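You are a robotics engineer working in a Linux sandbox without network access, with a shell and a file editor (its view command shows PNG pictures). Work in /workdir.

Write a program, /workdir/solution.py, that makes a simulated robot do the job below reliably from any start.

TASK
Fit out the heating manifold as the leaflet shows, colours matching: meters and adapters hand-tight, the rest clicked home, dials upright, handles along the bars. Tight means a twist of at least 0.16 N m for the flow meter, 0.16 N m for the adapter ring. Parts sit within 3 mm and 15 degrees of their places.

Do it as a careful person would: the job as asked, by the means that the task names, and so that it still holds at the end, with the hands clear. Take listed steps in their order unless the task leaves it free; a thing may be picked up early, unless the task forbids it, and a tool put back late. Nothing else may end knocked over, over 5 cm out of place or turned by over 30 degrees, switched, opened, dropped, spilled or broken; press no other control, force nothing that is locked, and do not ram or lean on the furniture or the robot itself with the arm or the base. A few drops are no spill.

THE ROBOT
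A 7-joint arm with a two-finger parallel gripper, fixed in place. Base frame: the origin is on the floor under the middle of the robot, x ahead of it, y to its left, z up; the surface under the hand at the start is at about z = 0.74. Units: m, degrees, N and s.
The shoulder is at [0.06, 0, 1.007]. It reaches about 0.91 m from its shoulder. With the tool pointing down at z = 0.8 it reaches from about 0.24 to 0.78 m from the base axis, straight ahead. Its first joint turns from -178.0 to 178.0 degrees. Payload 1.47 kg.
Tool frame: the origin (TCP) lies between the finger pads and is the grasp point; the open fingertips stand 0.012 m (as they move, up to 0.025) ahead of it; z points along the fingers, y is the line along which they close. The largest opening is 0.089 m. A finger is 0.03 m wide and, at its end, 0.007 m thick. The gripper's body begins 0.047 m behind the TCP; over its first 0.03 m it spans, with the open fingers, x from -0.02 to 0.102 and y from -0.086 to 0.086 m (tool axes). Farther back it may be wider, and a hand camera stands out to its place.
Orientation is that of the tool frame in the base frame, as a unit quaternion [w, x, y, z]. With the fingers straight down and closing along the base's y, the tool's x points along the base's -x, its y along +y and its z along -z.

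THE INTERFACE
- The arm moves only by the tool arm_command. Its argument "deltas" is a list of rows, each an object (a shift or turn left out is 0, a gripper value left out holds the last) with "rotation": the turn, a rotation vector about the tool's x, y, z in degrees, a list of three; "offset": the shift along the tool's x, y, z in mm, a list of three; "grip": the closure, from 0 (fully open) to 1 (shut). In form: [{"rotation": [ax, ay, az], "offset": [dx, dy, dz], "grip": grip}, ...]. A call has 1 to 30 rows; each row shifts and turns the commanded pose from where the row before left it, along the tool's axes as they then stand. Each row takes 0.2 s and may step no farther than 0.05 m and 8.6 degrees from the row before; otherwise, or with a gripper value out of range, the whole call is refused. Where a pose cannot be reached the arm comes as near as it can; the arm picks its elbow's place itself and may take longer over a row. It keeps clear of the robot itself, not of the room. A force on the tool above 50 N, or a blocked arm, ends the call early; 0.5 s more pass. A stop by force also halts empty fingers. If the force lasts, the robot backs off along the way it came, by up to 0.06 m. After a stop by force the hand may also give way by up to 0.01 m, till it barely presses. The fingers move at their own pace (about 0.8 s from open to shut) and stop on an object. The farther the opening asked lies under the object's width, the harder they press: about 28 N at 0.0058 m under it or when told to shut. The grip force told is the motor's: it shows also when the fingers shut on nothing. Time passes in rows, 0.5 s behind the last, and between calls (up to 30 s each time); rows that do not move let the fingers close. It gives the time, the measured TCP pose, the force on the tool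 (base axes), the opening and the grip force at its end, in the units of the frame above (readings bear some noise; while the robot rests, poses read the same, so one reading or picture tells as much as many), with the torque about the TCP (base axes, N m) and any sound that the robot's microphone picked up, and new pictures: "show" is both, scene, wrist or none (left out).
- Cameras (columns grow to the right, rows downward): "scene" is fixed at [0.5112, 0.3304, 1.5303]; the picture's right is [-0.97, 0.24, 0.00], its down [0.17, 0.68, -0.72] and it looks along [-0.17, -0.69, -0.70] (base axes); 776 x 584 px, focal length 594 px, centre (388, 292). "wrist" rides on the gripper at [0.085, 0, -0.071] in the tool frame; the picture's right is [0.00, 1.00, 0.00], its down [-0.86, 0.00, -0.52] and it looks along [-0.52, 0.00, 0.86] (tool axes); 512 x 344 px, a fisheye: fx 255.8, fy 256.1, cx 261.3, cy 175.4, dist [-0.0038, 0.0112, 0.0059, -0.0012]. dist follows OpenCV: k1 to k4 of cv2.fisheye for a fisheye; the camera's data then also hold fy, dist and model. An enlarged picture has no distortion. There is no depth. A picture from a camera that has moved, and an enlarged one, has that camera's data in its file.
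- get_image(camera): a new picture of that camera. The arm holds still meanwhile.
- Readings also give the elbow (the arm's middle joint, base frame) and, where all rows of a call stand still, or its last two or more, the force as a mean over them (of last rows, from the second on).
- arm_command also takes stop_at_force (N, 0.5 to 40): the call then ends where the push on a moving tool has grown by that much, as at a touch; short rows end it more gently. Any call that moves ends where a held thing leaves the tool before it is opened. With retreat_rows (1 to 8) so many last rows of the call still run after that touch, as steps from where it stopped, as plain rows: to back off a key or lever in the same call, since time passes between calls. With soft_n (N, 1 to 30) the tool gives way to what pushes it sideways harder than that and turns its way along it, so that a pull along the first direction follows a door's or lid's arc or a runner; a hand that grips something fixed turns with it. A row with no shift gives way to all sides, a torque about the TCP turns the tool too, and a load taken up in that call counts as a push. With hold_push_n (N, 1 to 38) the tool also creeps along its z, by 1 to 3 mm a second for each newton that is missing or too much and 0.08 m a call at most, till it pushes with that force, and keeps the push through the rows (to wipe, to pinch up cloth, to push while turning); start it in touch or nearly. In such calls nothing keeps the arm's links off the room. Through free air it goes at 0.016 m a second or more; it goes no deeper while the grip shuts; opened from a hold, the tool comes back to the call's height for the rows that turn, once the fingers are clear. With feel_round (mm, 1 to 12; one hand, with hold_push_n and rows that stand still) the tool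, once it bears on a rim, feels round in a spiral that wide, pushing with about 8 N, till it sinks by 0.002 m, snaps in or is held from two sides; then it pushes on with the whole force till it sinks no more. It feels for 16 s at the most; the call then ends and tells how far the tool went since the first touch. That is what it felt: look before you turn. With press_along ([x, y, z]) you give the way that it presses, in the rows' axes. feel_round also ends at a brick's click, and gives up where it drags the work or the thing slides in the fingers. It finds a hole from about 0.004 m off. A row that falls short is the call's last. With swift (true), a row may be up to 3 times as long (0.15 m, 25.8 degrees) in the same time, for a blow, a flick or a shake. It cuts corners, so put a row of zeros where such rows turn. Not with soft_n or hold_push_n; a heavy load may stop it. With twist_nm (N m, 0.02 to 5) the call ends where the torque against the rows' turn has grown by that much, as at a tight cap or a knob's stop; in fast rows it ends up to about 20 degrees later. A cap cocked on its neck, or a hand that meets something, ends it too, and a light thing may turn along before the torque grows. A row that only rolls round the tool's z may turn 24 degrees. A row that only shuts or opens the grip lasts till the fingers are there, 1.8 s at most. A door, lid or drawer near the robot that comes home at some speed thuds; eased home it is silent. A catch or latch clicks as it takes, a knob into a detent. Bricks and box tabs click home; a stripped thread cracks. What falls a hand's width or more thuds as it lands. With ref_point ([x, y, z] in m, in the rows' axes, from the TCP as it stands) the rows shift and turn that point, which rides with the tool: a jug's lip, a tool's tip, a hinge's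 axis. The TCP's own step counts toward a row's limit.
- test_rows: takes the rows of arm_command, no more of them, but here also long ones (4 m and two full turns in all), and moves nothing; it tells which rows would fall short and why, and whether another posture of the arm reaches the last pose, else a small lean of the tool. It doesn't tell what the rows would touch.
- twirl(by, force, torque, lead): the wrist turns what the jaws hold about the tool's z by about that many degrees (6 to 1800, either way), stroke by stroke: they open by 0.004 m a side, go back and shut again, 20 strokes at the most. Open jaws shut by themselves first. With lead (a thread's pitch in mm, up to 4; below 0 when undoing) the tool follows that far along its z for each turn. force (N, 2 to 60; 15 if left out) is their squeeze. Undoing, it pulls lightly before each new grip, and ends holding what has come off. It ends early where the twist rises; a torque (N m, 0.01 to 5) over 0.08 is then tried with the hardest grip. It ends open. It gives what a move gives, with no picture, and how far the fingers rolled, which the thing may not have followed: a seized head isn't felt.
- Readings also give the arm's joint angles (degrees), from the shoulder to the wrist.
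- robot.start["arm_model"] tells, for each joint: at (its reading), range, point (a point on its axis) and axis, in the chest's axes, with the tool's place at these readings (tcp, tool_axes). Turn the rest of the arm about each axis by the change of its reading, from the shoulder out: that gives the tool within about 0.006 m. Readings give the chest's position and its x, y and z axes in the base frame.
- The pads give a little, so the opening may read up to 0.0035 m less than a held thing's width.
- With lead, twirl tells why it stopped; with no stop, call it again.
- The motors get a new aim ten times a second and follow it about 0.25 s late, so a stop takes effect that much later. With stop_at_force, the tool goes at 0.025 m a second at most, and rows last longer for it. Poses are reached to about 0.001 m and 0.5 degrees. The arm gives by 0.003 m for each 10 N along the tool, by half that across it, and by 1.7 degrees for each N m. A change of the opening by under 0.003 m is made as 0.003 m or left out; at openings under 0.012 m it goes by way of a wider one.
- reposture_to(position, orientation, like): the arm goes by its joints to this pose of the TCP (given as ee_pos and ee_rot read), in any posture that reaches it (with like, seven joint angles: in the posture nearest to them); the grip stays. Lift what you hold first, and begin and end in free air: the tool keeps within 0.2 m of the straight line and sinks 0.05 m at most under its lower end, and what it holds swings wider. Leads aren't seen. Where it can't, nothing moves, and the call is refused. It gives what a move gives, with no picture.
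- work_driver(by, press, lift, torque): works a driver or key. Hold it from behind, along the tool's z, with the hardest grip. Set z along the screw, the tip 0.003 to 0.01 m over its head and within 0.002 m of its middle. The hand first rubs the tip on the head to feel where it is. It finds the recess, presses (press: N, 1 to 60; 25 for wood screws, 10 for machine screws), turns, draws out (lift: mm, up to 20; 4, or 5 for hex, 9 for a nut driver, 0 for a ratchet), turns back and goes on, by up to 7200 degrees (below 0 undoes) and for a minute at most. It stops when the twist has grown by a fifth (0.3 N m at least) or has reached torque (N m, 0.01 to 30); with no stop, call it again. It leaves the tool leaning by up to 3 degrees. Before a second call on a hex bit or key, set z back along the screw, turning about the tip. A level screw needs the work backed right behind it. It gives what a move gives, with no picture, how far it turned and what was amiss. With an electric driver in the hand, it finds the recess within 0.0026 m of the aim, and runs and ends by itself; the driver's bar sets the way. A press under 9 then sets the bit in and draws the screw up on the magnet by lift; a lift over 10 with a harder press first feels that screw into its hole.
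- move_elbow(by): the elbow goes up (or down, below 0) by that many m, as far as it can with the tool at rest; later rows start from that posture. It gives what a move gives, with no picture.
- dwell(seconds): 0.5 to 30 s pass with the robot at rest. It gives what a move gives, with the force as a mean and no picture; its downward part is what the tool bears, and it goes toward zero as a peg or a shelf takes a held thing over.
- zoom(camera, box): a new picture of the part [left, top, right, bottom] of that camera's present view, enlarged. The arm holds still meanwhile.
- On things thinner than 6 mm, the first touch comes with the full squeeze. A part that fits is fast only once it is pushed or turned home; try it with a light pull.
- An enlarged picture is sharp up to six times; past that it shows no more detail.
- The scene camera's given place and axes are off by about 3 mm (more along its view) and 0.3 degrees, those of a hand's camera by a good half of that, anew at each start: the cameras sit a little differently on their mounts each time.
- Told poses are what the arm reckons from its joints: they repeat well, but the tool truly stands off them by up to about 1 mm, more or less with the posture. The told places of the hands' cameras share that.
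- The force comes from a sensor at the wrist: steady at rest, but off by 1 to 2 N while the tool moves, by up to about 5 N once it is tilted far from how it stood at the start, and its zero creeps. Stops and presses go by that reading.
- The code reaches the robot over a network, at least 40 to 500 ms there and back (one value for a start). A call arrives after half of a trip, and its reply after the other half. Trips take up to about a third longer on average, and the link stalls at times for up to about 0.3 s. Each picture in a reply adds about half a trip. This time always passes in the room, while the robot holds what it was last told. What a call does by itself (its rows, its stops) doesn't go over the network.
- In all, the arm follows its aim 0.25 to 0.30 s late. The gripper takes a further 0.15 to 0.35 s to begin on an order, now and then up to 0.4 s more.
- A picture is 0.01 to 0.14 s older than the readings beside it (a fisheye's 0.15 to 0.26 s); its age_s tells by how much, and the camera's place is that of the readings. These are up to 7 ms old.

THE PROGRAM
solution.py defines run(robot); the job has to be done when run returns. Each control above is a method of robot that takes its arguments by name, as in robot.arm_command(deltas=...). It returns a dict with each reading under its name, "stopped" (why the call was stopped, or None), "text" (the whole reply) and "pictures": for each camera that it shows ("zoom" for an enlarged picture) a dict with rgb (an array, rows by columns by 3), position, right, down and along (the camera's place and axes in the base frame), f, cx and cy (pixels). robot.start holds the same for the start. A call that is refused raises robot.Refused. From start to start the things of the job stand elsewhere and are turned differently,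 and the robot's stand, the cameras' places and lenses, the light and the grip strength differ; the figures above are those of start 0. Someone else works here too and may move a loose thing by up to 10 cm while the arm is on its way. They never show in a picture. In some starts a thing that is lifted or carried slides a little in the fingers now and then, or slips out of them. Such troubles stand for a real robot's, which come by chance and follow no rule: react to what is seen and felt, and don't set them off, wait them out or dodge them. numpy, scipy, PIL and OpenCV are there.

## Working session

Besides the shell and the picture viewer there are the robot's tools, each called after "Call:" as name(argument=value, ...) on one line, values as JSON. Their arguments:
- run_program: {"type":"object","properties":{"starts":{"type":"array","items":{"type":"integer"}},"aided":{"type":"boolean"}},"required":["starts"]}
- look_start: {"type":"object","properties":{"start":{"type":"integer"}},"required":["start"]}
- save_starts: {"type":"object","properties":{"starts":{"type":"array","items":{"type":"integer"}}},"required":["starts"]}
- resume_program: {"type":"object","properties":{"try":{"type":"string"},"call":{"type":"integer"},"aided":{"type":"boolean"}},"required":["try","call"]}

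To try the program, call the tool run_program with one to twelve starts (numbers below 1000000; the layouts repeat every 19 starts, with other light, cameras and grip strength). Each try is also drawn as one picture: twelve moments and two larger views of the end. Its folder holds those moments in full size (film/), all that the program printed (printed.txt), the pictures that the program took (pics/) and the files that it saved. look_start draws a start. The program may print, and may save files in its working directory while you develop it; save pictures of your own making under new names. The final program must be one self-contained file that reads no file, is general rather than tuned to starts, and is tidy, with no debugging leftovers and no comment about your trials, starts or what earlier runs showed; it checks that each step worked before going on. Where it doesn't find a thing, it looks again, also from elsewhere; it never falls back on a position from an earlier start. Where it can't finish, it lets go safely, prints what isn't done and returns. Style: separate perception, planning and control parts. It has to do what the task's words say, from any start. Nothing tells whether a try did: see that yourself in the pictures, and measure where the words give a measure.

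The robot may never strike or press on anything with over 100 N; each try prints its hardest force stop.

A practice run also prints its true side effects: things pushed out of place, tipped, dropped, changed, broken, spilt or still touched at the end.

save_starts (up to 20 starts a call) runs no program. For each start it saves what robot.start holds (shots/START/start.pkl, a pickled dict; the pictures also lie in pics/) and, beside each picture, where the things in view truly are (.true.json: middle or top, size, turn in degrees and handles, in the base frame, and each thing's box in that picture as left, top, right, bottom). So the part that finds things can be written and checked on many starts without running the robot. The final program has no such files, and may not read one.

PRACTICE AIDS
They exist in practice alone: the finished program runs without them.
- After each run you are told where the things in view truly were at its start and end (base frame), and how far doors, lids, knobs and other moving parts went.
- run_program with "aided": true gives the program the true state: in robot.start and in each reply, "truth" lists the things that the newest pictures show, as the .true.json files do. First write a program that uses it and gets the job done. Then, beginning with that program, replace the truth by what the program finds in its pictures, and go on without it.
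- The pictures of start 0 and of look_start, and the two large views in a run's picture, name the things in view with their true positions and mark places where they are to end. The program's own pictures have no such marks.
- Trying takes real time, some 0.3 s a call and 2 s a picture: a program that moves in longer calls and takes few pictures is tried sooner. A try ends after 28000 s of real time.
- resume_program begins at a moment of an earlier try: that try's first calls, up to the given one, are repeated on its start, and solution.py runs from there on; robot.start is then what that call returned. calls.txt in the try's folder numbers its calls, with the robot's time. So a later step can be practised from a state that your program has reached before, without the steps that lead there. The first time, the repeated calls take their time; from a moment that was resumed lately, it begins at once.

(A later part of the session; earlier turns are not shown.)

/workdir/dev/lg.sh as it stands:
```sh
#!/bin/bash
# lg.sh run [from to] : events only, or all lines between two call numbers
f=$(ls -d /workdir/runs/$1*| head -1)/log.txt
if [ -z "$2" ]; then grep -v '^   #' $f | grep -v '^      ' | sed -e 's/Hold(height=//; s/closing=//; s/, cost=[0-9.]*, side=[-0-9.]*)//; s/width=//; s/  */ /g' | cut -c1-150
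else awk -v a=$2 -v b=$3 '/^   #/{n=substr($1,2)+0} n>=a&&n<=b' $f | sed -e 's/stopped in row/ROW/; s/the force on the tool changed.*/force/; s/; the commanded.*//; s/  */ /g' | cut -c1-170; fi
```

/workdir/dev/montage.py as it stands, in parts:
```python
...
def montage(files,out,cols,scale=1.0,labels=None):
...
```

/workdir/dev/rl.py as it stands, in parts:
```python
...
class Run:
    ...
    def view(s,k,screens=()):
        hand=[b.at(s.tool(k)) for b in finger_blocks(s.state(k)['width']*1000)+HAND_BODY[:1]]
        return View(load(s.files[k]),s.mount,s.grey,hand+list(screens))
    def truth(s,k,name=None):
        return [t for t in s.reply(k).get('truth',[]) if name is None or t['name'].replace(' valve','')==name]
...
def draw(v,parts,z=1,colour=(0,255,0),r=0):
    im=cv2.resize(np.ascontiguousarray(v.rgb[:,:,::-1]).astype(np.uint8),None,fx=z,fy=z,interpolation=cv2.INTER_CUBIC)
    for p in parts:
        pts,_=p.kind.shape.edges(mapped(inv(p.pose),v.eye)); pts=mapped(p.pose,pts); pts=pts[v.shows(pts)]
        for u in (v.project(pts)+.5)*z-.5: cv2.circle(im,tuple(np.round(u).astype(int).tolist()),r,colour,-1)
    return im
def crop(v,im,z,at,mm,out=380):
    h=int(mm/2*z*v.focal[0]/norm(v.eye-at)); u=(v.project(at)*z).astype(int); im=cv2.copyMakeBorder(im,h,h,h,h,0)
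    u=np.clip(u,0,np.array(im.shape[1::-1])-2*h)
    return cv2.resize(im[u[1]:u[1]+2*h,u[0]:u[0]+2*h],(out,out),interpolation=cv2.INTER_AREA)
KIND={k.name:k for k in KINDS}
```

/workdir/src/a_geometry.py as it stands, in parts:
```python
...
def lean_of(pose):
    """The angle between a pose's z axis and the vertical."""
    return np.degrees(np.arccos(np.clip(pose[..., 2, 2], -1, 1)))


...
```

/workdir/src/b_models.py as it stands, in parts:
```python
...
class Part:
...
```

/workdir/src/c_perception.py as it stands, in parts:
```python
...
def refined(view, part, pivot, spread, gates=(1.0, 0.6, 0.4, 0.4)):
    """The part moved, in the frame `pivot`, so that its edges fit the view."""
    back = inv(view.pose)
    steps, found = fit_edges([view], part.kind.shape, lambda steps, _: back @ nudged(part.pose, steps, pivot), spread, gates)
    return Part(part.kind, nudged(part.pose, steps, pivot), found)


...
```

```bash
cd /workdir && for s in 3 4 8 9; do echo "== $s"; dev/lg.sh 017_start$s | grep -E -B2 'SETBACK|FEEL|NO CLICK|SLID|HINDR|SHUT' | grep -vE 'refit|^--' | grep -E 'SETBACK|FEEL|SLID|HINDR|SHUT'; done; echo == 2;  dev/lg.sh 017_start2 | grep -E 'SEAT|SETBACK|FEEL|SLID|HINDR|SHUT'; cat runs/017_start2/printed.txt | tail -3; ls runs/017_start2
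```

```text
== 3
 SHUT IN blue handle [-89.1 111.5 9.4] lean 108 m0.55
 inhand SLID [-2.8 -0.1 2.7 0. 3.8 -0. ] m0.55 lean 112 call 50
 inhand SLID [-2.8 -0.3 1.8 0. -1.3 0. ] m0.81 lean 1 TRUE-est [0.4 2.6 0.1] tilt 1 yaw -34.0(est -90) call 191
SETBACK the fingers did not close on the orange actuator call 602
 FEEL at 65.2
 inhand SLID [-0.8 -0.2 2. 0.2 -0.4 0. ] m0.87 lean 0 TRUE-est [-0.1 0.6 1.9] tilt 0 yaw -112.0(est 125) call 730
 FEEL at 91.3
 FEEL at 98.9
 FEEL at 67.0
 inhand SLID [ 0.4 -0.1 1.2 0. -22.2 -0. ] m0.49 lean 130 TRUE-est [ 1.1 0.8 -1.5] tilt 108 yaw -150.0(est -150) call 838
 inhand SLID [-4.9 0.3 7.8 -0. -1. -0.1] m0.83 lean 4 TRUE-est [5.1 6. 2.2] tilt 5 yaw -135.0(est -135) call 858
 inhand SLID [-3.3 0.2 3.5 -0. 4. 0. ] m0.83 lean 4 TRUE-est [-1.5 0.5 4.2] tilt 1 yaw -90.0(est -90) call 878
SETBACK the red handle has slid in the fingers call 878
 inhand SLID [ 0.1 -0.1 0.3 -0. 4.2 -0. ] m0.69 lean 4 TRUE-est [0.7 0.2 0.9] tilt 0 yaw -90.0(est 90) call 902
SETBACK the red handle has slid in the fingers call 902
 inhand SLID [-1.6 -0. 3.2 0. 4.6 0. ] m0.78 lean 5 TRUE-est [-1.2 -0.1 3.5] tilt 1 yaw -90.0(est -90) call 926
SETBACK the red handle has slid in the fingers call 926
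 FEEL at 96.3
 inhand SLID [-1.2 0.1 1.5 0. 3.7 -0.1] m0.71 lean 4 call 991
== 4
 inhand SLID [ 0.1 0.4 2.5 -0. -2. -0.1] m0.79 lean 99 TRUE-est [ 0.3 -0.5 1.1] tilt 100 yaw 43.0(est -180) call 50
 inhand SLID [-0.5 0.4 1.7 0. 1.4 -0.1] m0.59 lean 95 TRUE-est [-0.2 -0.7 1.8] tilt 96 yaw 124.0(est 150) call 131
 inhand SLID [-2.9 0. 2.8 0.3 -2.5 -0.6] m0.72 lean 2 TRUE-est [ 2.1 -2.2 -0.3] tilt 4 yaw -131.0(est 150) call 152
 inhand SLID [-0.2 0.1 2.3 -0. 2.2 0.3] m0.85 lean 94 TRUE-est [-0.2 -0.6 1.3] tilt 96 yaw 124.0(est 149) call 216
 inhand SLID [-4.6 -0.2 4.6 -0.1 -2.1 0.3] m0.77 lean 0 TRUE-est [ 4.8 -2.7 0.5] tilt 2 yaw -131.0(est 149) call 237
 FEEL at 135.7
 FEEL at 102.2
 FEEL at 60.9
 FEEL at 90.2
 FEEL at 98.9
 FEEL at 69.0
SETBACK the fingers did not close on the red handle call 804
 inhand SLID [-3.4 0.3 5.4 0. 4.8 -0.1] m0.84 lean 5 TRUE-est [-2.2 -0.9 4.8] tilt 0 yaw -90.0(est -90) call 854
SETBACK the red handle has slid in the fingers call 854
 FEEL at 98.5
 inhand SLID [-1.3 0.1 2.8 -0. -9. -0.1] m0.70 lean 117 call 901
 inhand SLID [-3.5 0.1 6.3 0. 2.6 -0.1] m0.77 lean 3 call 938
SETBACK the blue handle has slid in the fingers call 938
 FEEL at 68.5
== 8
 inhand SLID [-0.3 -0.2 2.1 0. 1.4 -0.1] m0.81 lean 94 TRUE-est [-0.5 0.1 1.5] tilt 95 yaw -20.0(est 135) call 50
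 inhand SLID [-2.1 -0.2 1.7 0. -0.5 -0.1] m0.74 lean 0 TRUE-est [-0.2 2.6 0.4] tilt 0 yaw -11.0(est -75) call 193
 inhand SLID [ 1.5 0.1 -2.1 -0. -0.3 -0. ] m0.92 lean 1 TRUE-est [ 0.5 -1.5 -2.2] tilt 1 yaw -87.0(est 140) call 309
 inhand SLID [-1.5 0.2 1.3 -0. -1.7 -0.1] m0.84 lean 92 TRUE-est [ 1.3 -0.1 2.2] tilt 93 yaw -69.0(est 15) call 674
 inhand SLID [-0.9 0.4 1.5 0.1 -0.8 -0. ] m0.84 lean 1 TRUE-est [0.7 0.4 2.2] tilt 1 yaw 126.0(est 55) call 711
 FEEL at 92.1
 FEEL at 98.4
 FEEL at 66.5
 inhand SLID [-1.6 -0. 2.2 0. 4.6 -0.2] m0.50 lean 113 TRUE-est [ 0.5 -0.6 1.7] tilt 108 yaw 60.0(est 60) call 826
 inhand SLID [-3. -0.1 4.9 -0. 4.2 0. ] m0.74 lean 4 TRUE-est [-2.5 0.1 5.2] tilt 1 yaw 90.0(est 90) call 863
SETBACK the red handle has slid in the fingers call 863
 inhand SLID [-1.2 -0.1 3.1 0. 4.2 0. ] m0.71 lean 4 TRUE-est [-0.3 -0.3 2.4] tilt 0 yaw 90.0(est 90) call 887
SETBACK the red handle has slid in the fingers call 887
 inhand SLID [-2.9 -0.1 5.2 0. 4.9 -0. ] m0.80 lean 5 TRUE-est [-2.3 0.1 5.4] tilt 0 yaw 90.0(est -90) call 911
SETBACK the red handle has slid in the fingers call 911
 FEEL at 100.0
== 9
 inhand SLID [-3.5 0.5 2. -0.2 -2.8 0.4] m0.78 lean 2 TRUE-est [ 3.7 -0.5 -0.2] tilt 1 yaw -94.0(est 165) call 128
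 inhand SLID [-3.1 0.1 1.9 0.2 -3.5 -0.5] m0.71 lean 4 TRUE-est [-0.6 2. 0.2] tilt 2 yaw 26.0(est -75) call 191
 inhand SLID [-0. -0.1 1.4 0. -0.7 0. ] m0.81 lean 1 TRUE-est [0.4 0.2 0.9] tilt 0 yaw -173.0(est -110) call 211
SETBACK the fingers did not close on the orange actuator call 599
 inhand SLID [-1.7 0.3 1.8 0. -0.6 -0. ] m0.84 lean 1 TRUE-est [1.2 0.1 1.7] tilt 0 yaw 49.0(est -40) call 694
 FEEL at 91.9
 FEEL at 100.9
 FEEL at 66.8
SETBACK the fingers did not close on the red handle call 781
 inhand SLID [-2.9 -0. 3.6 0. 2. -0.3] m0.49 lean 108 TRUE-est [0. 4.7 2.8] tilt 96 yaw -180.0(est -179) call 798
 inhand SLID [-2.9 0.1 5.2 -0. 4.2 0.2] m0.78 lean 4 call 889
SETBACK the blue handle has slid in the fingers call 889
 inhand SLID [ 0. 0.1 0.5 0. 4.1 -0.1] m0.74 lean 4 call 913
SETBACK the blue handle has slid in the fingers call 913
== 2
SEAT flow meter on the flow bar at -62 mm call 38 t 54.0
 inhand SLID [-2.4 0.3 2.2 -0. -0.8 -0. ] m0.82 lean 1 TRUE-est [-2.2 2.5 -0.7] tilt 0 yaw 23.0(est -60) call 66
SEAT flow meter on the flow bar at 0 mm call 117 t 245.7
 inhand SLID [-2.5 0.4 2.6 -0.2 -4.5 0.4] m0.76 lean 96 TRUE-est [1.1 2.6 2.7] tilt 95 yaw 145.0(est -45) call 129
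 inhand SLID [-1.6 0.4 1.5 -0.1 -1.5 0.2] m0.75 lean 2 TRUE-est [-1.5 1.5 -0.2] tilt 1 yaw 43.0(est -60) call 149
SEAT flow meter on the flow bar at 62 mm call 201 t 415.6
SETBACK the place is out of reach call 201
SEAT flow meter on the flow bar at 62 mm call 205 t 424.4
SETBACK the place is out of reach call 205
SEAT flow meter on the flow bar at 62 mm call 209 t 435.3
SETBACK the place is out of reach call 209
SEAT flow meter on the flow bar at 62 mm call 213 t 448.4
SETBACK the place is out of reach call 213
SEAT flow meter on the flow bar at 62 mm call 217 t 457.6
SETBACK the place is out of reach call 217
SEAT flow meter on the flow bar at 62 mm call 221 t 465.0
SETBACK the place is out of reach call 221
SEAT flow meter on the flow bar at 62 mm call 225 t 475.4
SETBACK the place is out of reach call 228
SEAT flow meter on the flow bar at 62 mm call 232 t 495.1
 inhand SLID [-4.2 0.3 4.3 0.1 0.1 0.5] m0.68 lean 96 TRUE-est [4.1 0.9 3.2] tilt 96 yaw 26.0(est 180) call 243
SEAT locking collar on the flow bar at -62 mm call 311 t 657.0
SEAT locking collar on the flow bar at 0 mm call 350 t 734.2
SEAT locking collar on the flow bar at 62 mm call 398 t 822.9
SEAT adapter ring on the return bar at -62 mm call 418 t 861.5
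SEAT adapter ring on the return bar at 0 mm call 480 t 974.7
SEAT adapter ring on the return bar at 62 mm call 581 t 1146.5
 FEEL at 60.6
SEAT green actuator on the return bar at -62 mm call 644 t 1276.6
SEAT orange actuator on the return bar at 0 mm call 686 t 1363.5
SETBACK the orange actuator is not where it was call 692
SEAT orange actuator on the return bar at 0 mm call 696 t 1383.1
 FEEL at 68.8
SEAT purple actuator on the return bar at 62 mm call 720 t 1436.3
SEAT air vent on the flow bar at 124 mm call 742 t 1476.7
SETBACK the place is out of reach call 758
SEAT air vent on the flow bar at 124 mm call 762 t 1517.6
SETBACK the place is out of reach call 762
SEAT air vent on the flow bar at 124 mm call 766 t 1525.2
SETBACK the place is out of reach call 766
SEAT air vent on the flow bar at 124 mm call 770 t 1532.1
SETBACK the place is out of reach call 770
SEAT air vent on the flow bar at 124 mm call 774 t 1539.2
SETBACK the place is out of reach call 774
SEAT air vent on the flow bar at 124 mm call 778 t 1546.2
SETBACK the place is out of reach call 778
SEAT air vent on the flow bar at 124 mm call 782 t 1553.8
SETBACK the place is out of reach call 782
SEAT air vent on the flow bar at 124 mm call 786 t 1560.5
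SETBACK the place is out of reach call 786
SEAT red thermometer on the flow bar at -112 mm call 790 t 1567.3
 inhand SLID [-3. -0.2 4.6 0. -2.6 0. ] m0.58 lean 2 TRUE-est [ 3.1 -2.9 4.9] tilt 0 yaw -91.0(est -90) call 801
 FEEL at 99.2
SEAT blue thermometer on the return bar at -112 mm call 815 t 1622.2
 FEEL at 69.0
SEAT red handle on the flow bar at -165 mm call 839 t 1672.9
 inhand SLID [-9.4 0.1 15.1 -0. 5. 0. ] m0.62 lean 5 TRUE-est [ 7.6 0.5 15. ] tilt 1 yaw -90.0(est -90) call 885
SETBACK the red handle has slid in the fingers call 885
SEAT red handle on the flow bar at -165 mm call 898 t 1794.3
SEAT blue handle on the return bar at -165 mm call 920 t 1836.0
done 16/17, setbacks 17, cpu 239 s
calls.txt
film
film.png
log.pkl
log.txt
pics
printed.txt
solution.py
```

View /workdir/runs/017_start4/film.png

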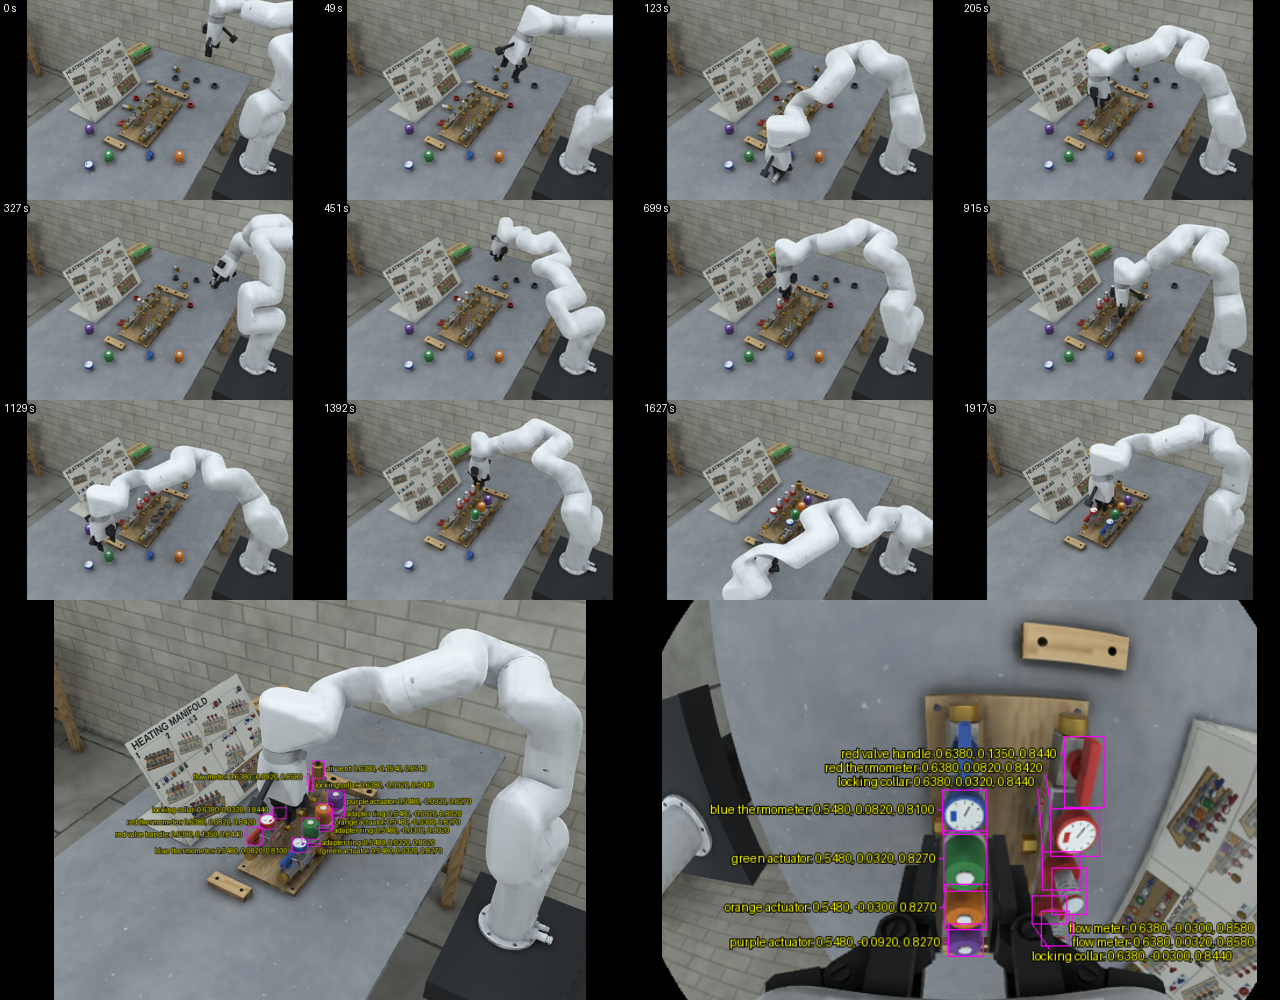

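```bash
cd /workdir && cat > dev/t_ih.py <<'EOF'
from rl import *
import sys
ims=[]
for spec in sys.argv[1:]:
    name,k=spec.split(':'); k=int(k); R=Run(name)
    e=[e for e in R.L['events'] if e[0]=='inhand' and e[1]==k][0]
    v=R.view(k); kind=KIND[e[2]]
    p=Part(kind,e[3]); q=Part(kind,e[4])
    for im in (draw(v,[],2),draw(v,[p],2),draw(v,[q],2,(0,255,255))):
        ims.append(crop(v,im,2,p.middle,75,400))
cv2.imwrite('/workdir/view/m.png',np.vstack([np.hstack(ims[i:i+3]) for i in range(0,len(ims),3)]))
EOF
cd dev && python3 t_ih.py 017_start8:863 017_start8:887 017_start2:801 && dev_dummy=1; cat montage.py | head -20
```

```text
import sys, cv2, numpy as np
def montage(files,out,cols,scale=1.0,labels=None):
    ims=[cv2.imread(f) if isinstance(f,str) else f for f in files]
    ims=[cv2.resize(i,None,fx=scale,fy=scale,interpolation=cv2.INTER_AREA if scale<1 else cv2.INTER_CUBIC) for i in ims]
    h=max(i.shape[0] for i in ims); w=max(i.shape[1] for i in ims)
    rows=(len(ims)+cols-1)//cols
    M=np.zeros((rows*h,cols*w,3),np.uint8)
    for k,i in enumerate(ims):
        r,c=divmod(k,cols); M[r*h:r*h+i.shape[0],c*w:c*w+i.shape[1]]=i
        if labels: cv2.putText(M,str(labels[k]),(c*w+4,r*h+16),0,0.55,(0,255,255),2)
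    cv2.imwrite(out,M)
if __name__=='__main__':
    montage(sys.argv[4:],sys.argv[1],int(sys.argv[2]),float(sys.argv[3]),labels=[f.split('/')[-1][:-4] if 'shots' not in f else f.split('/')[1] for f in sys.argv[4:]])
```

View /workdir/view/m.png

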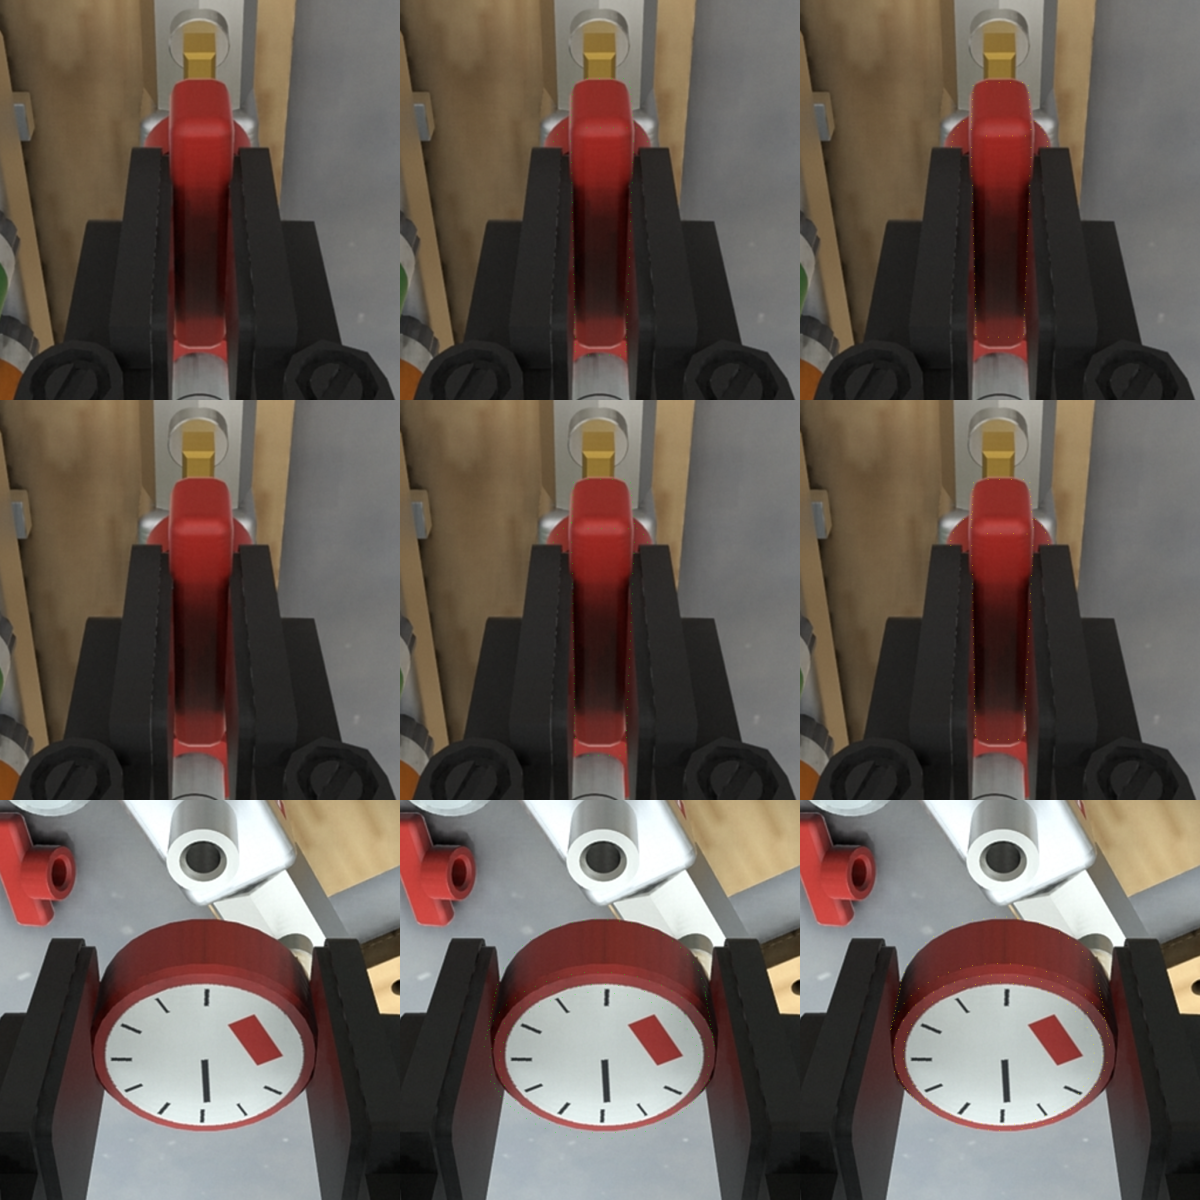

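```bash
cd /workdir/dev && cat > t_ih.py <<'EOF'
from rl import *
import sys
ims=[]
for spec in sys.argv[1:]:
    name,k=spec.split(':'); k=int(k); R=Run(name)
    e=[e for e in R.L['events'] if e[0]=='inhand' and e[1]==k][0]
    v=R.view(k); kind=KIND[e[2]]
    p=Part(kind,e[3]); q=Part(kind,e[4])
    v.rgb=255*(v.rgb/255)**0.6
    for im in (draw(v,[p],2,r=2),draw(v,[q],2,(0,255,255),r=2)):
        ims.append(crop(v,im,2,p.middle,66,560))
cv2.imwrite('/workdir/view/m.png',np.vstack([np.hstack(ims[i:i+2]) for i in range(0,len(ims),2)]))
EOF
python3 t_ih.py 017_start8:863 017_start2:801; python3 -c "
from rl import *
R=Run('017_start8'); print(R.truth(863,'red handle')); print(R.view(863).rgb.shape, R.view(863).focal)"
```

```text
[{'name': 'red valve handle', 'centre': [0.638, 0.236, 0.892], 'size': [0.052, 0.02, 0.028], 'yaw': 90.0, 'tilt': 1, 'foot_top_z': [0.878, 0.906]}]
(512, 512, 3) [594.1 594.1]
```

View /workdir/view/m.png

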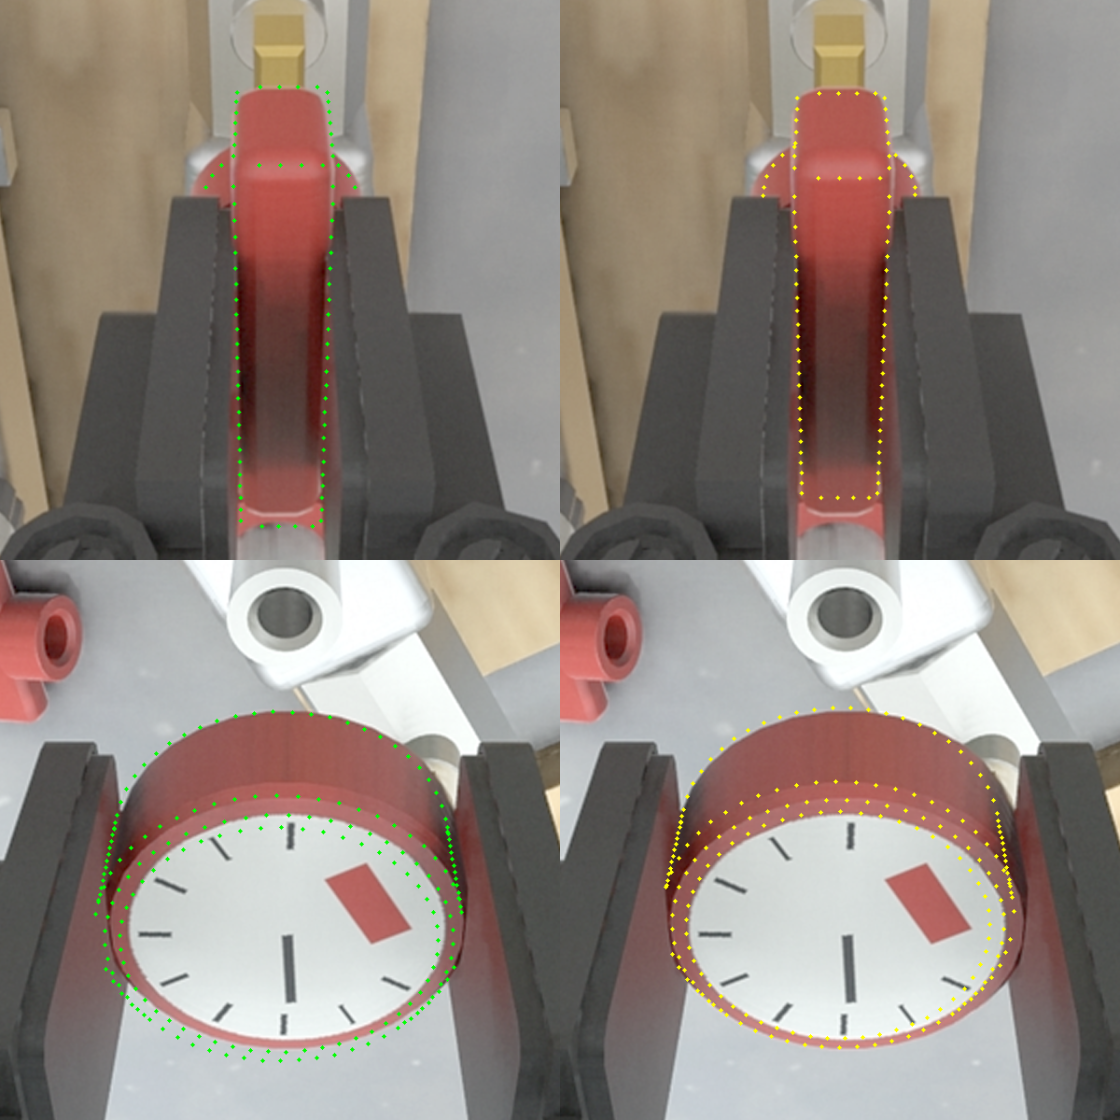

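```bash
cd /workdir/dev && cat > ihdata.py <<'EOF'
from rl import *
def items(names):
    for name in names:
        R=Run(name)
        for e in R.L['events']:
            if e[0]!='inhand': continue
            k=e[1]; kind=KIND[e[2]]; p=Part(kind,e[3])
            T=[t for t in R.truth(k,kind.name)]
            t=min(T,key=lambda t:norm(np.array(t['centre'])*1000-p.middle)) if T else None
            if t and norm(np.array(t['centre'])*1000-p.middle)>30: t=None
            yield R,name,k,p,Part(kind,e[4]),e[5],t
def runs(*prefixes): return [os.path.basename(d) for p in prefixes for d in sorted(glob.glob('/workdir/runs/%s_*'%p))]
if __name__=='__main__':
    import collections
    D=collections.defaultdict(list)
    for R,name,k,p,q,pinch,t in items(runs(*sys.argv[1:])):
        if not t: continue
        tool=R.tool(k); Rt=tool[:3,:3]
        d=(np.array(t['centre'])*1000-p.middle)@Rt; e=(q.middle-p.middle)@Rt
        key=(p.kind.name.split()[-1],'up' if tool[2,2]<-0.995 and lean_of(p.pose)<10 else 'tilt')
        D[key].append(np.r_[d,t['tilt']-lean_of(p.pose),e,lean_of(q.pose)-lean_of(p.pose)])
        if norm(d)>2.6 or abs(t['tilt']-lean_of(p.pose))>3.5: print(name,k,key,'true-prior',d,'tilt %d (%.0f)'%(t['tilt'],lean_of(p.pose)),'est-prior',e)
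    for key,v in sorted(D.items()):
        v=np.array(v); print(key,len(v),'true-prior',np.median(v[:,:4],0),v[:,:4].std(0),'est-prior',np.median(v[:,4:],0),v[:,4:].std(0))
EOF
python3 ihdata.py 017
```

```text
017_start2 69 ('meter', 'tilt') true-prior [ 2.4 -0.6 -1.8] tilt 1 (0) est-prior [ 0.1 -0.1 -0.1]
017_start2 132 ('meter', 'tilt') true-prior [ 2.6 -0.6 -2.9] tilt 95 (96) est-prior [-0.1  0.2 -0. ]
017_start2 246 ('meter', 'tilt') true-prior [ 4.  -0.5 -4. ] tilt 96 (96) est-prior [ 0.4 -0.1 -0. ]
017_start2 889 ('handle', 'up') true-prior [  8.    0.1 -15. ] tilt 4 (1) est-prior [-0.4 -0.2 -0. ]
017_start3 194 ('meter', 'tilt') true-prior [ 2.8  0.3 -1.1] tilt 1 (0) est-prior [ 0.5 -0.2 -0.1]
017_start3 841 ('handle', 'tilt') true-prior [-1.6  0.1  1.6] tilt 97 (119) est-prior [ 0.1 -0.   0. ]
017_start3 861 ('handle', 'tilt') true-prior [ 4.7 -1.1 -7.4] tilt 4 (3) est-prior [0.3 0.2 0. ]
017_start3 882 ('handle', 'up') true-prior [ 1.9  0.2 -3.9] tilt 4 (0) est-prior [-0.1 -0.4  0. ]
017_start3 930 ('handle', 'up') true-prior [ 0.8  0.1 -3.1] tilt 5 (0) est-prior [ 0.2 -0.5  0. ]
017_start4 155 ('meter', 'tilt') true-prior [ 2.3  0.8 -1.9] tilt 5 (3) est-prior [-0.3  0.3  0. ]
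017_start4 240 ('meter', 'tilt') true-prior [ 3.6  1.3 -3.4] tilt 2 (1) est-prior [0.  0.1 0. ]
017_start4 820 ('handle', 'tilt') true-prior [-1.2 -0.3 -0.4] tilt 100 (108) est-prior [-0.   0.4  0. ]
017_start4 858 ('handle', 'up') true-prior [ 1.2 -0.8 -4.8] tilt 5 (0) est-prior [0.2 0.1 0. ]
017_start6 111 ('meter', 'tilt') true-prior [ 2.2  0.1 -4. ] tilt 2 (2) est-prior [-0.3  0.1 -0.1]
017_start6 715 ('handle', 'tilt') true-prior [-2.1  1.1  1.7] tilt 99 (119) est-prior [ 0.4  0.1 -0. ]
017_start8 677 ('vent', 'tilt') true-prior [ 1.8  0.2 -2. ] tilt 92 (91) est-prior [-0.3  0.1 -0. ]
017_start8 829 ('handle', 'tilt') true-prior [ 0.1 -0.5 -1.5] tilt 104 (108) est-prior [-0.4  0.1  0. ]
017_start8 867 ('handle', 'up') true-prior [ 2.6 -0.1 -5.5] tilt 4 (1) est-prior [0.4 0.1 0. ]
017_start8 891 ('handle', 'up') true-prior [ 0.6 -0.2 -2.7] tilt 4 (0) est-prior [ 0.2 -0.   0. ]
017_start8 915 ('handle', 'up') true-prior [ 1.9 -0.2 -5. ] tilt 5 (1) est-prior [-0.3  0.2  0. ]
017_start9 131 ('meter', 'tilt') true-prior [ 2.1 -0.  -2. ] tilt 4 (1) est-prior [0.3 0.1 0.1]
017_start9 798 ('handle', 'tilt') true-prior [1.7 0.2 1.6] tilt 96 (108) est-prior [-3.   0.1  4.4]
017_start9 801 ('handle', 'tilt') true-prior [ 4.2 -0.2 -2.4] tilt 97 (108) est-prior [-0.6  0.1  0. ]
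('actuator', 'tilt') 6 true-prior [-0.3 -0.  -0.   0.1] [0.5 0.4 0.4 0.4] est-prior [-0.  -0.1  0.2 -0.1] [0.1 0.3 0.1 0.1]
('actuator', 'up') 18 true-prior [-0.3  0.1 -0.1 -0.2] [0.5 0.4 0.3 0.3] est-prior [-0.1  0.1  0.3 -0. ] [0.4 0.4 0.  0.1]
('collar', 'tilt') 6 true-prior [-0.7 -0.1 -0.2 -0. ] [0.6 0.3 0.9 0.3] est-prior [ 0.4  0.  -0.1 -0. ] [0.4 0.2 0.8 0.1]
('collar', 'up') 21 true-prior [-0.2 -0.2  0.  -0.2] [0.7 0.5 0.3 0.1] est-prior [ 0.3 -0.2 -0.1  0. ] [0.3 0.2 0.  0. ]
('handle', 'tilt') 17 true-prior [ 0.1 -0.2  0.  -0.4] [1.8 0.5 2.  7.2] est-prior [0.3 0.1 0.  0. ] [1.7 0.2 2.2 7. ]
('handle', 'up') 22 true-prior [ 0.  -0.1 -0.5  0.8] [2.  0.4 3.4 1.8] est-prior [-0.1 -0.1  0.   0. ] [2.  0.2 3.5 2.1]
('meter', 'tilt') 42 true-prior [ 0.2 -0.1 -0.2  0.3] [1.3 0.6 1.3 1.1] est-prior [-0.3  0.1  0.1  0. ] [1.3 0.2 1.3 0.9]
('meter', 'up') 18 true-prior [-0.1 -0.1  0.  -0.1] [0.6 0.6 0.4 0.4] est-prior [0.5 0.1 0.2 0. ] [0.6 0.3 0.3 0.2]
('ring', 'tilt') 4 true-prior [0.  0.  0.3 0.1] [0.9 0.2 0.3 0.1] est-prior [ 0.3 -0.   0.2  0. ] [0.4 0.2 0.1 0.1]
('ring', 'up') 20 true-prior [-0.3 -0.  -0.  -0.2] [0.5 0.5 0.3 0.2] est-prior [ 0.1  0.   0.2 -0. ] [0.6 0.4 0.1 0. ]
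('thermometer', 'tilt') 4 true-prior [-0.3  0.1  0.1 -0.1] [0.7 0.6 0.3 0.5] est-prior [-0.4 -0.   0.1 -0. ] [0.3 0.4 0.  0. ]
('thermometer', 'up') 14 true-prior [-0.2  0.1 -0.1 -0.2] [0.7 0.5 0.3 0.2] est-prior [ 0.1 -0.1  0.2  0. ] [1.7 0.3 1.5 0.9]
('vent', 'tilt') 9 true-prior [ 0.7  0.1 -0.1 -0.1] [0.5 0.4 0.7 1.1] est-prior [-0.   0.2  0.2  0. ] [0.7 0.4 0.3 0.5]
('vent', 'up') 5 true-prior [-0.6  0.3  0.1 -0.1] [0.5 0.6 0.4 0.5] est-prior [-0.8  0.   1.5  0.1] [1.  0.4 0.8 0.1]
```

```bash
cd /workdir/dev && cat > t_gal.py <<'EOF'
# gallery of in-hand pictures of one kind with the model at the true place
from ihdata import *
word,mode,n=sys.argv[1],sys.argv[2],int(sys.argv[3]); ims=[]
rows=[r for r in items(runs('017')) if r[6] and word in r[3].kind.name]
def up(r): return r[0].tool(r[2])[2,2]<-0.995 and lean_of(r[3].pose)<10
rows=[r for r in rows if (mode=='all' or up(r)==(mode=='up')) and norm(np.array(r[6]['centre'])*1000-r[3].middle)<1.5 and abs(r[6]['tilt']-lean_of(r[3].pose))<1.5]
for i in np.linspace(0,len(rows)-1,n).astype(int):
    R,name,k,p,q,pinch,t=rows[i]; v=R.view(k)
    p=refined(v,p,pinch,[0.5,0.5,0.2,0.15,0.2,0.5],(0.7,0.5,0.4,0.4))
    v.rgb=255*(v.rgb/255)**0.65
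    im=crop(v,draw(v,[p],2,r=2),2,p.middle,float(sys.argv[4]),620); cv2.putText(im,'%s %d m%.2f'%(name,k,p.match),(5,20),0,.6,(0,255,255),2); ims.append(im)
montage(ims,'/workdir/view/m.png',2)
EOF
python3 t_gal.py meter all 4 70
```

```text
(no output)
```

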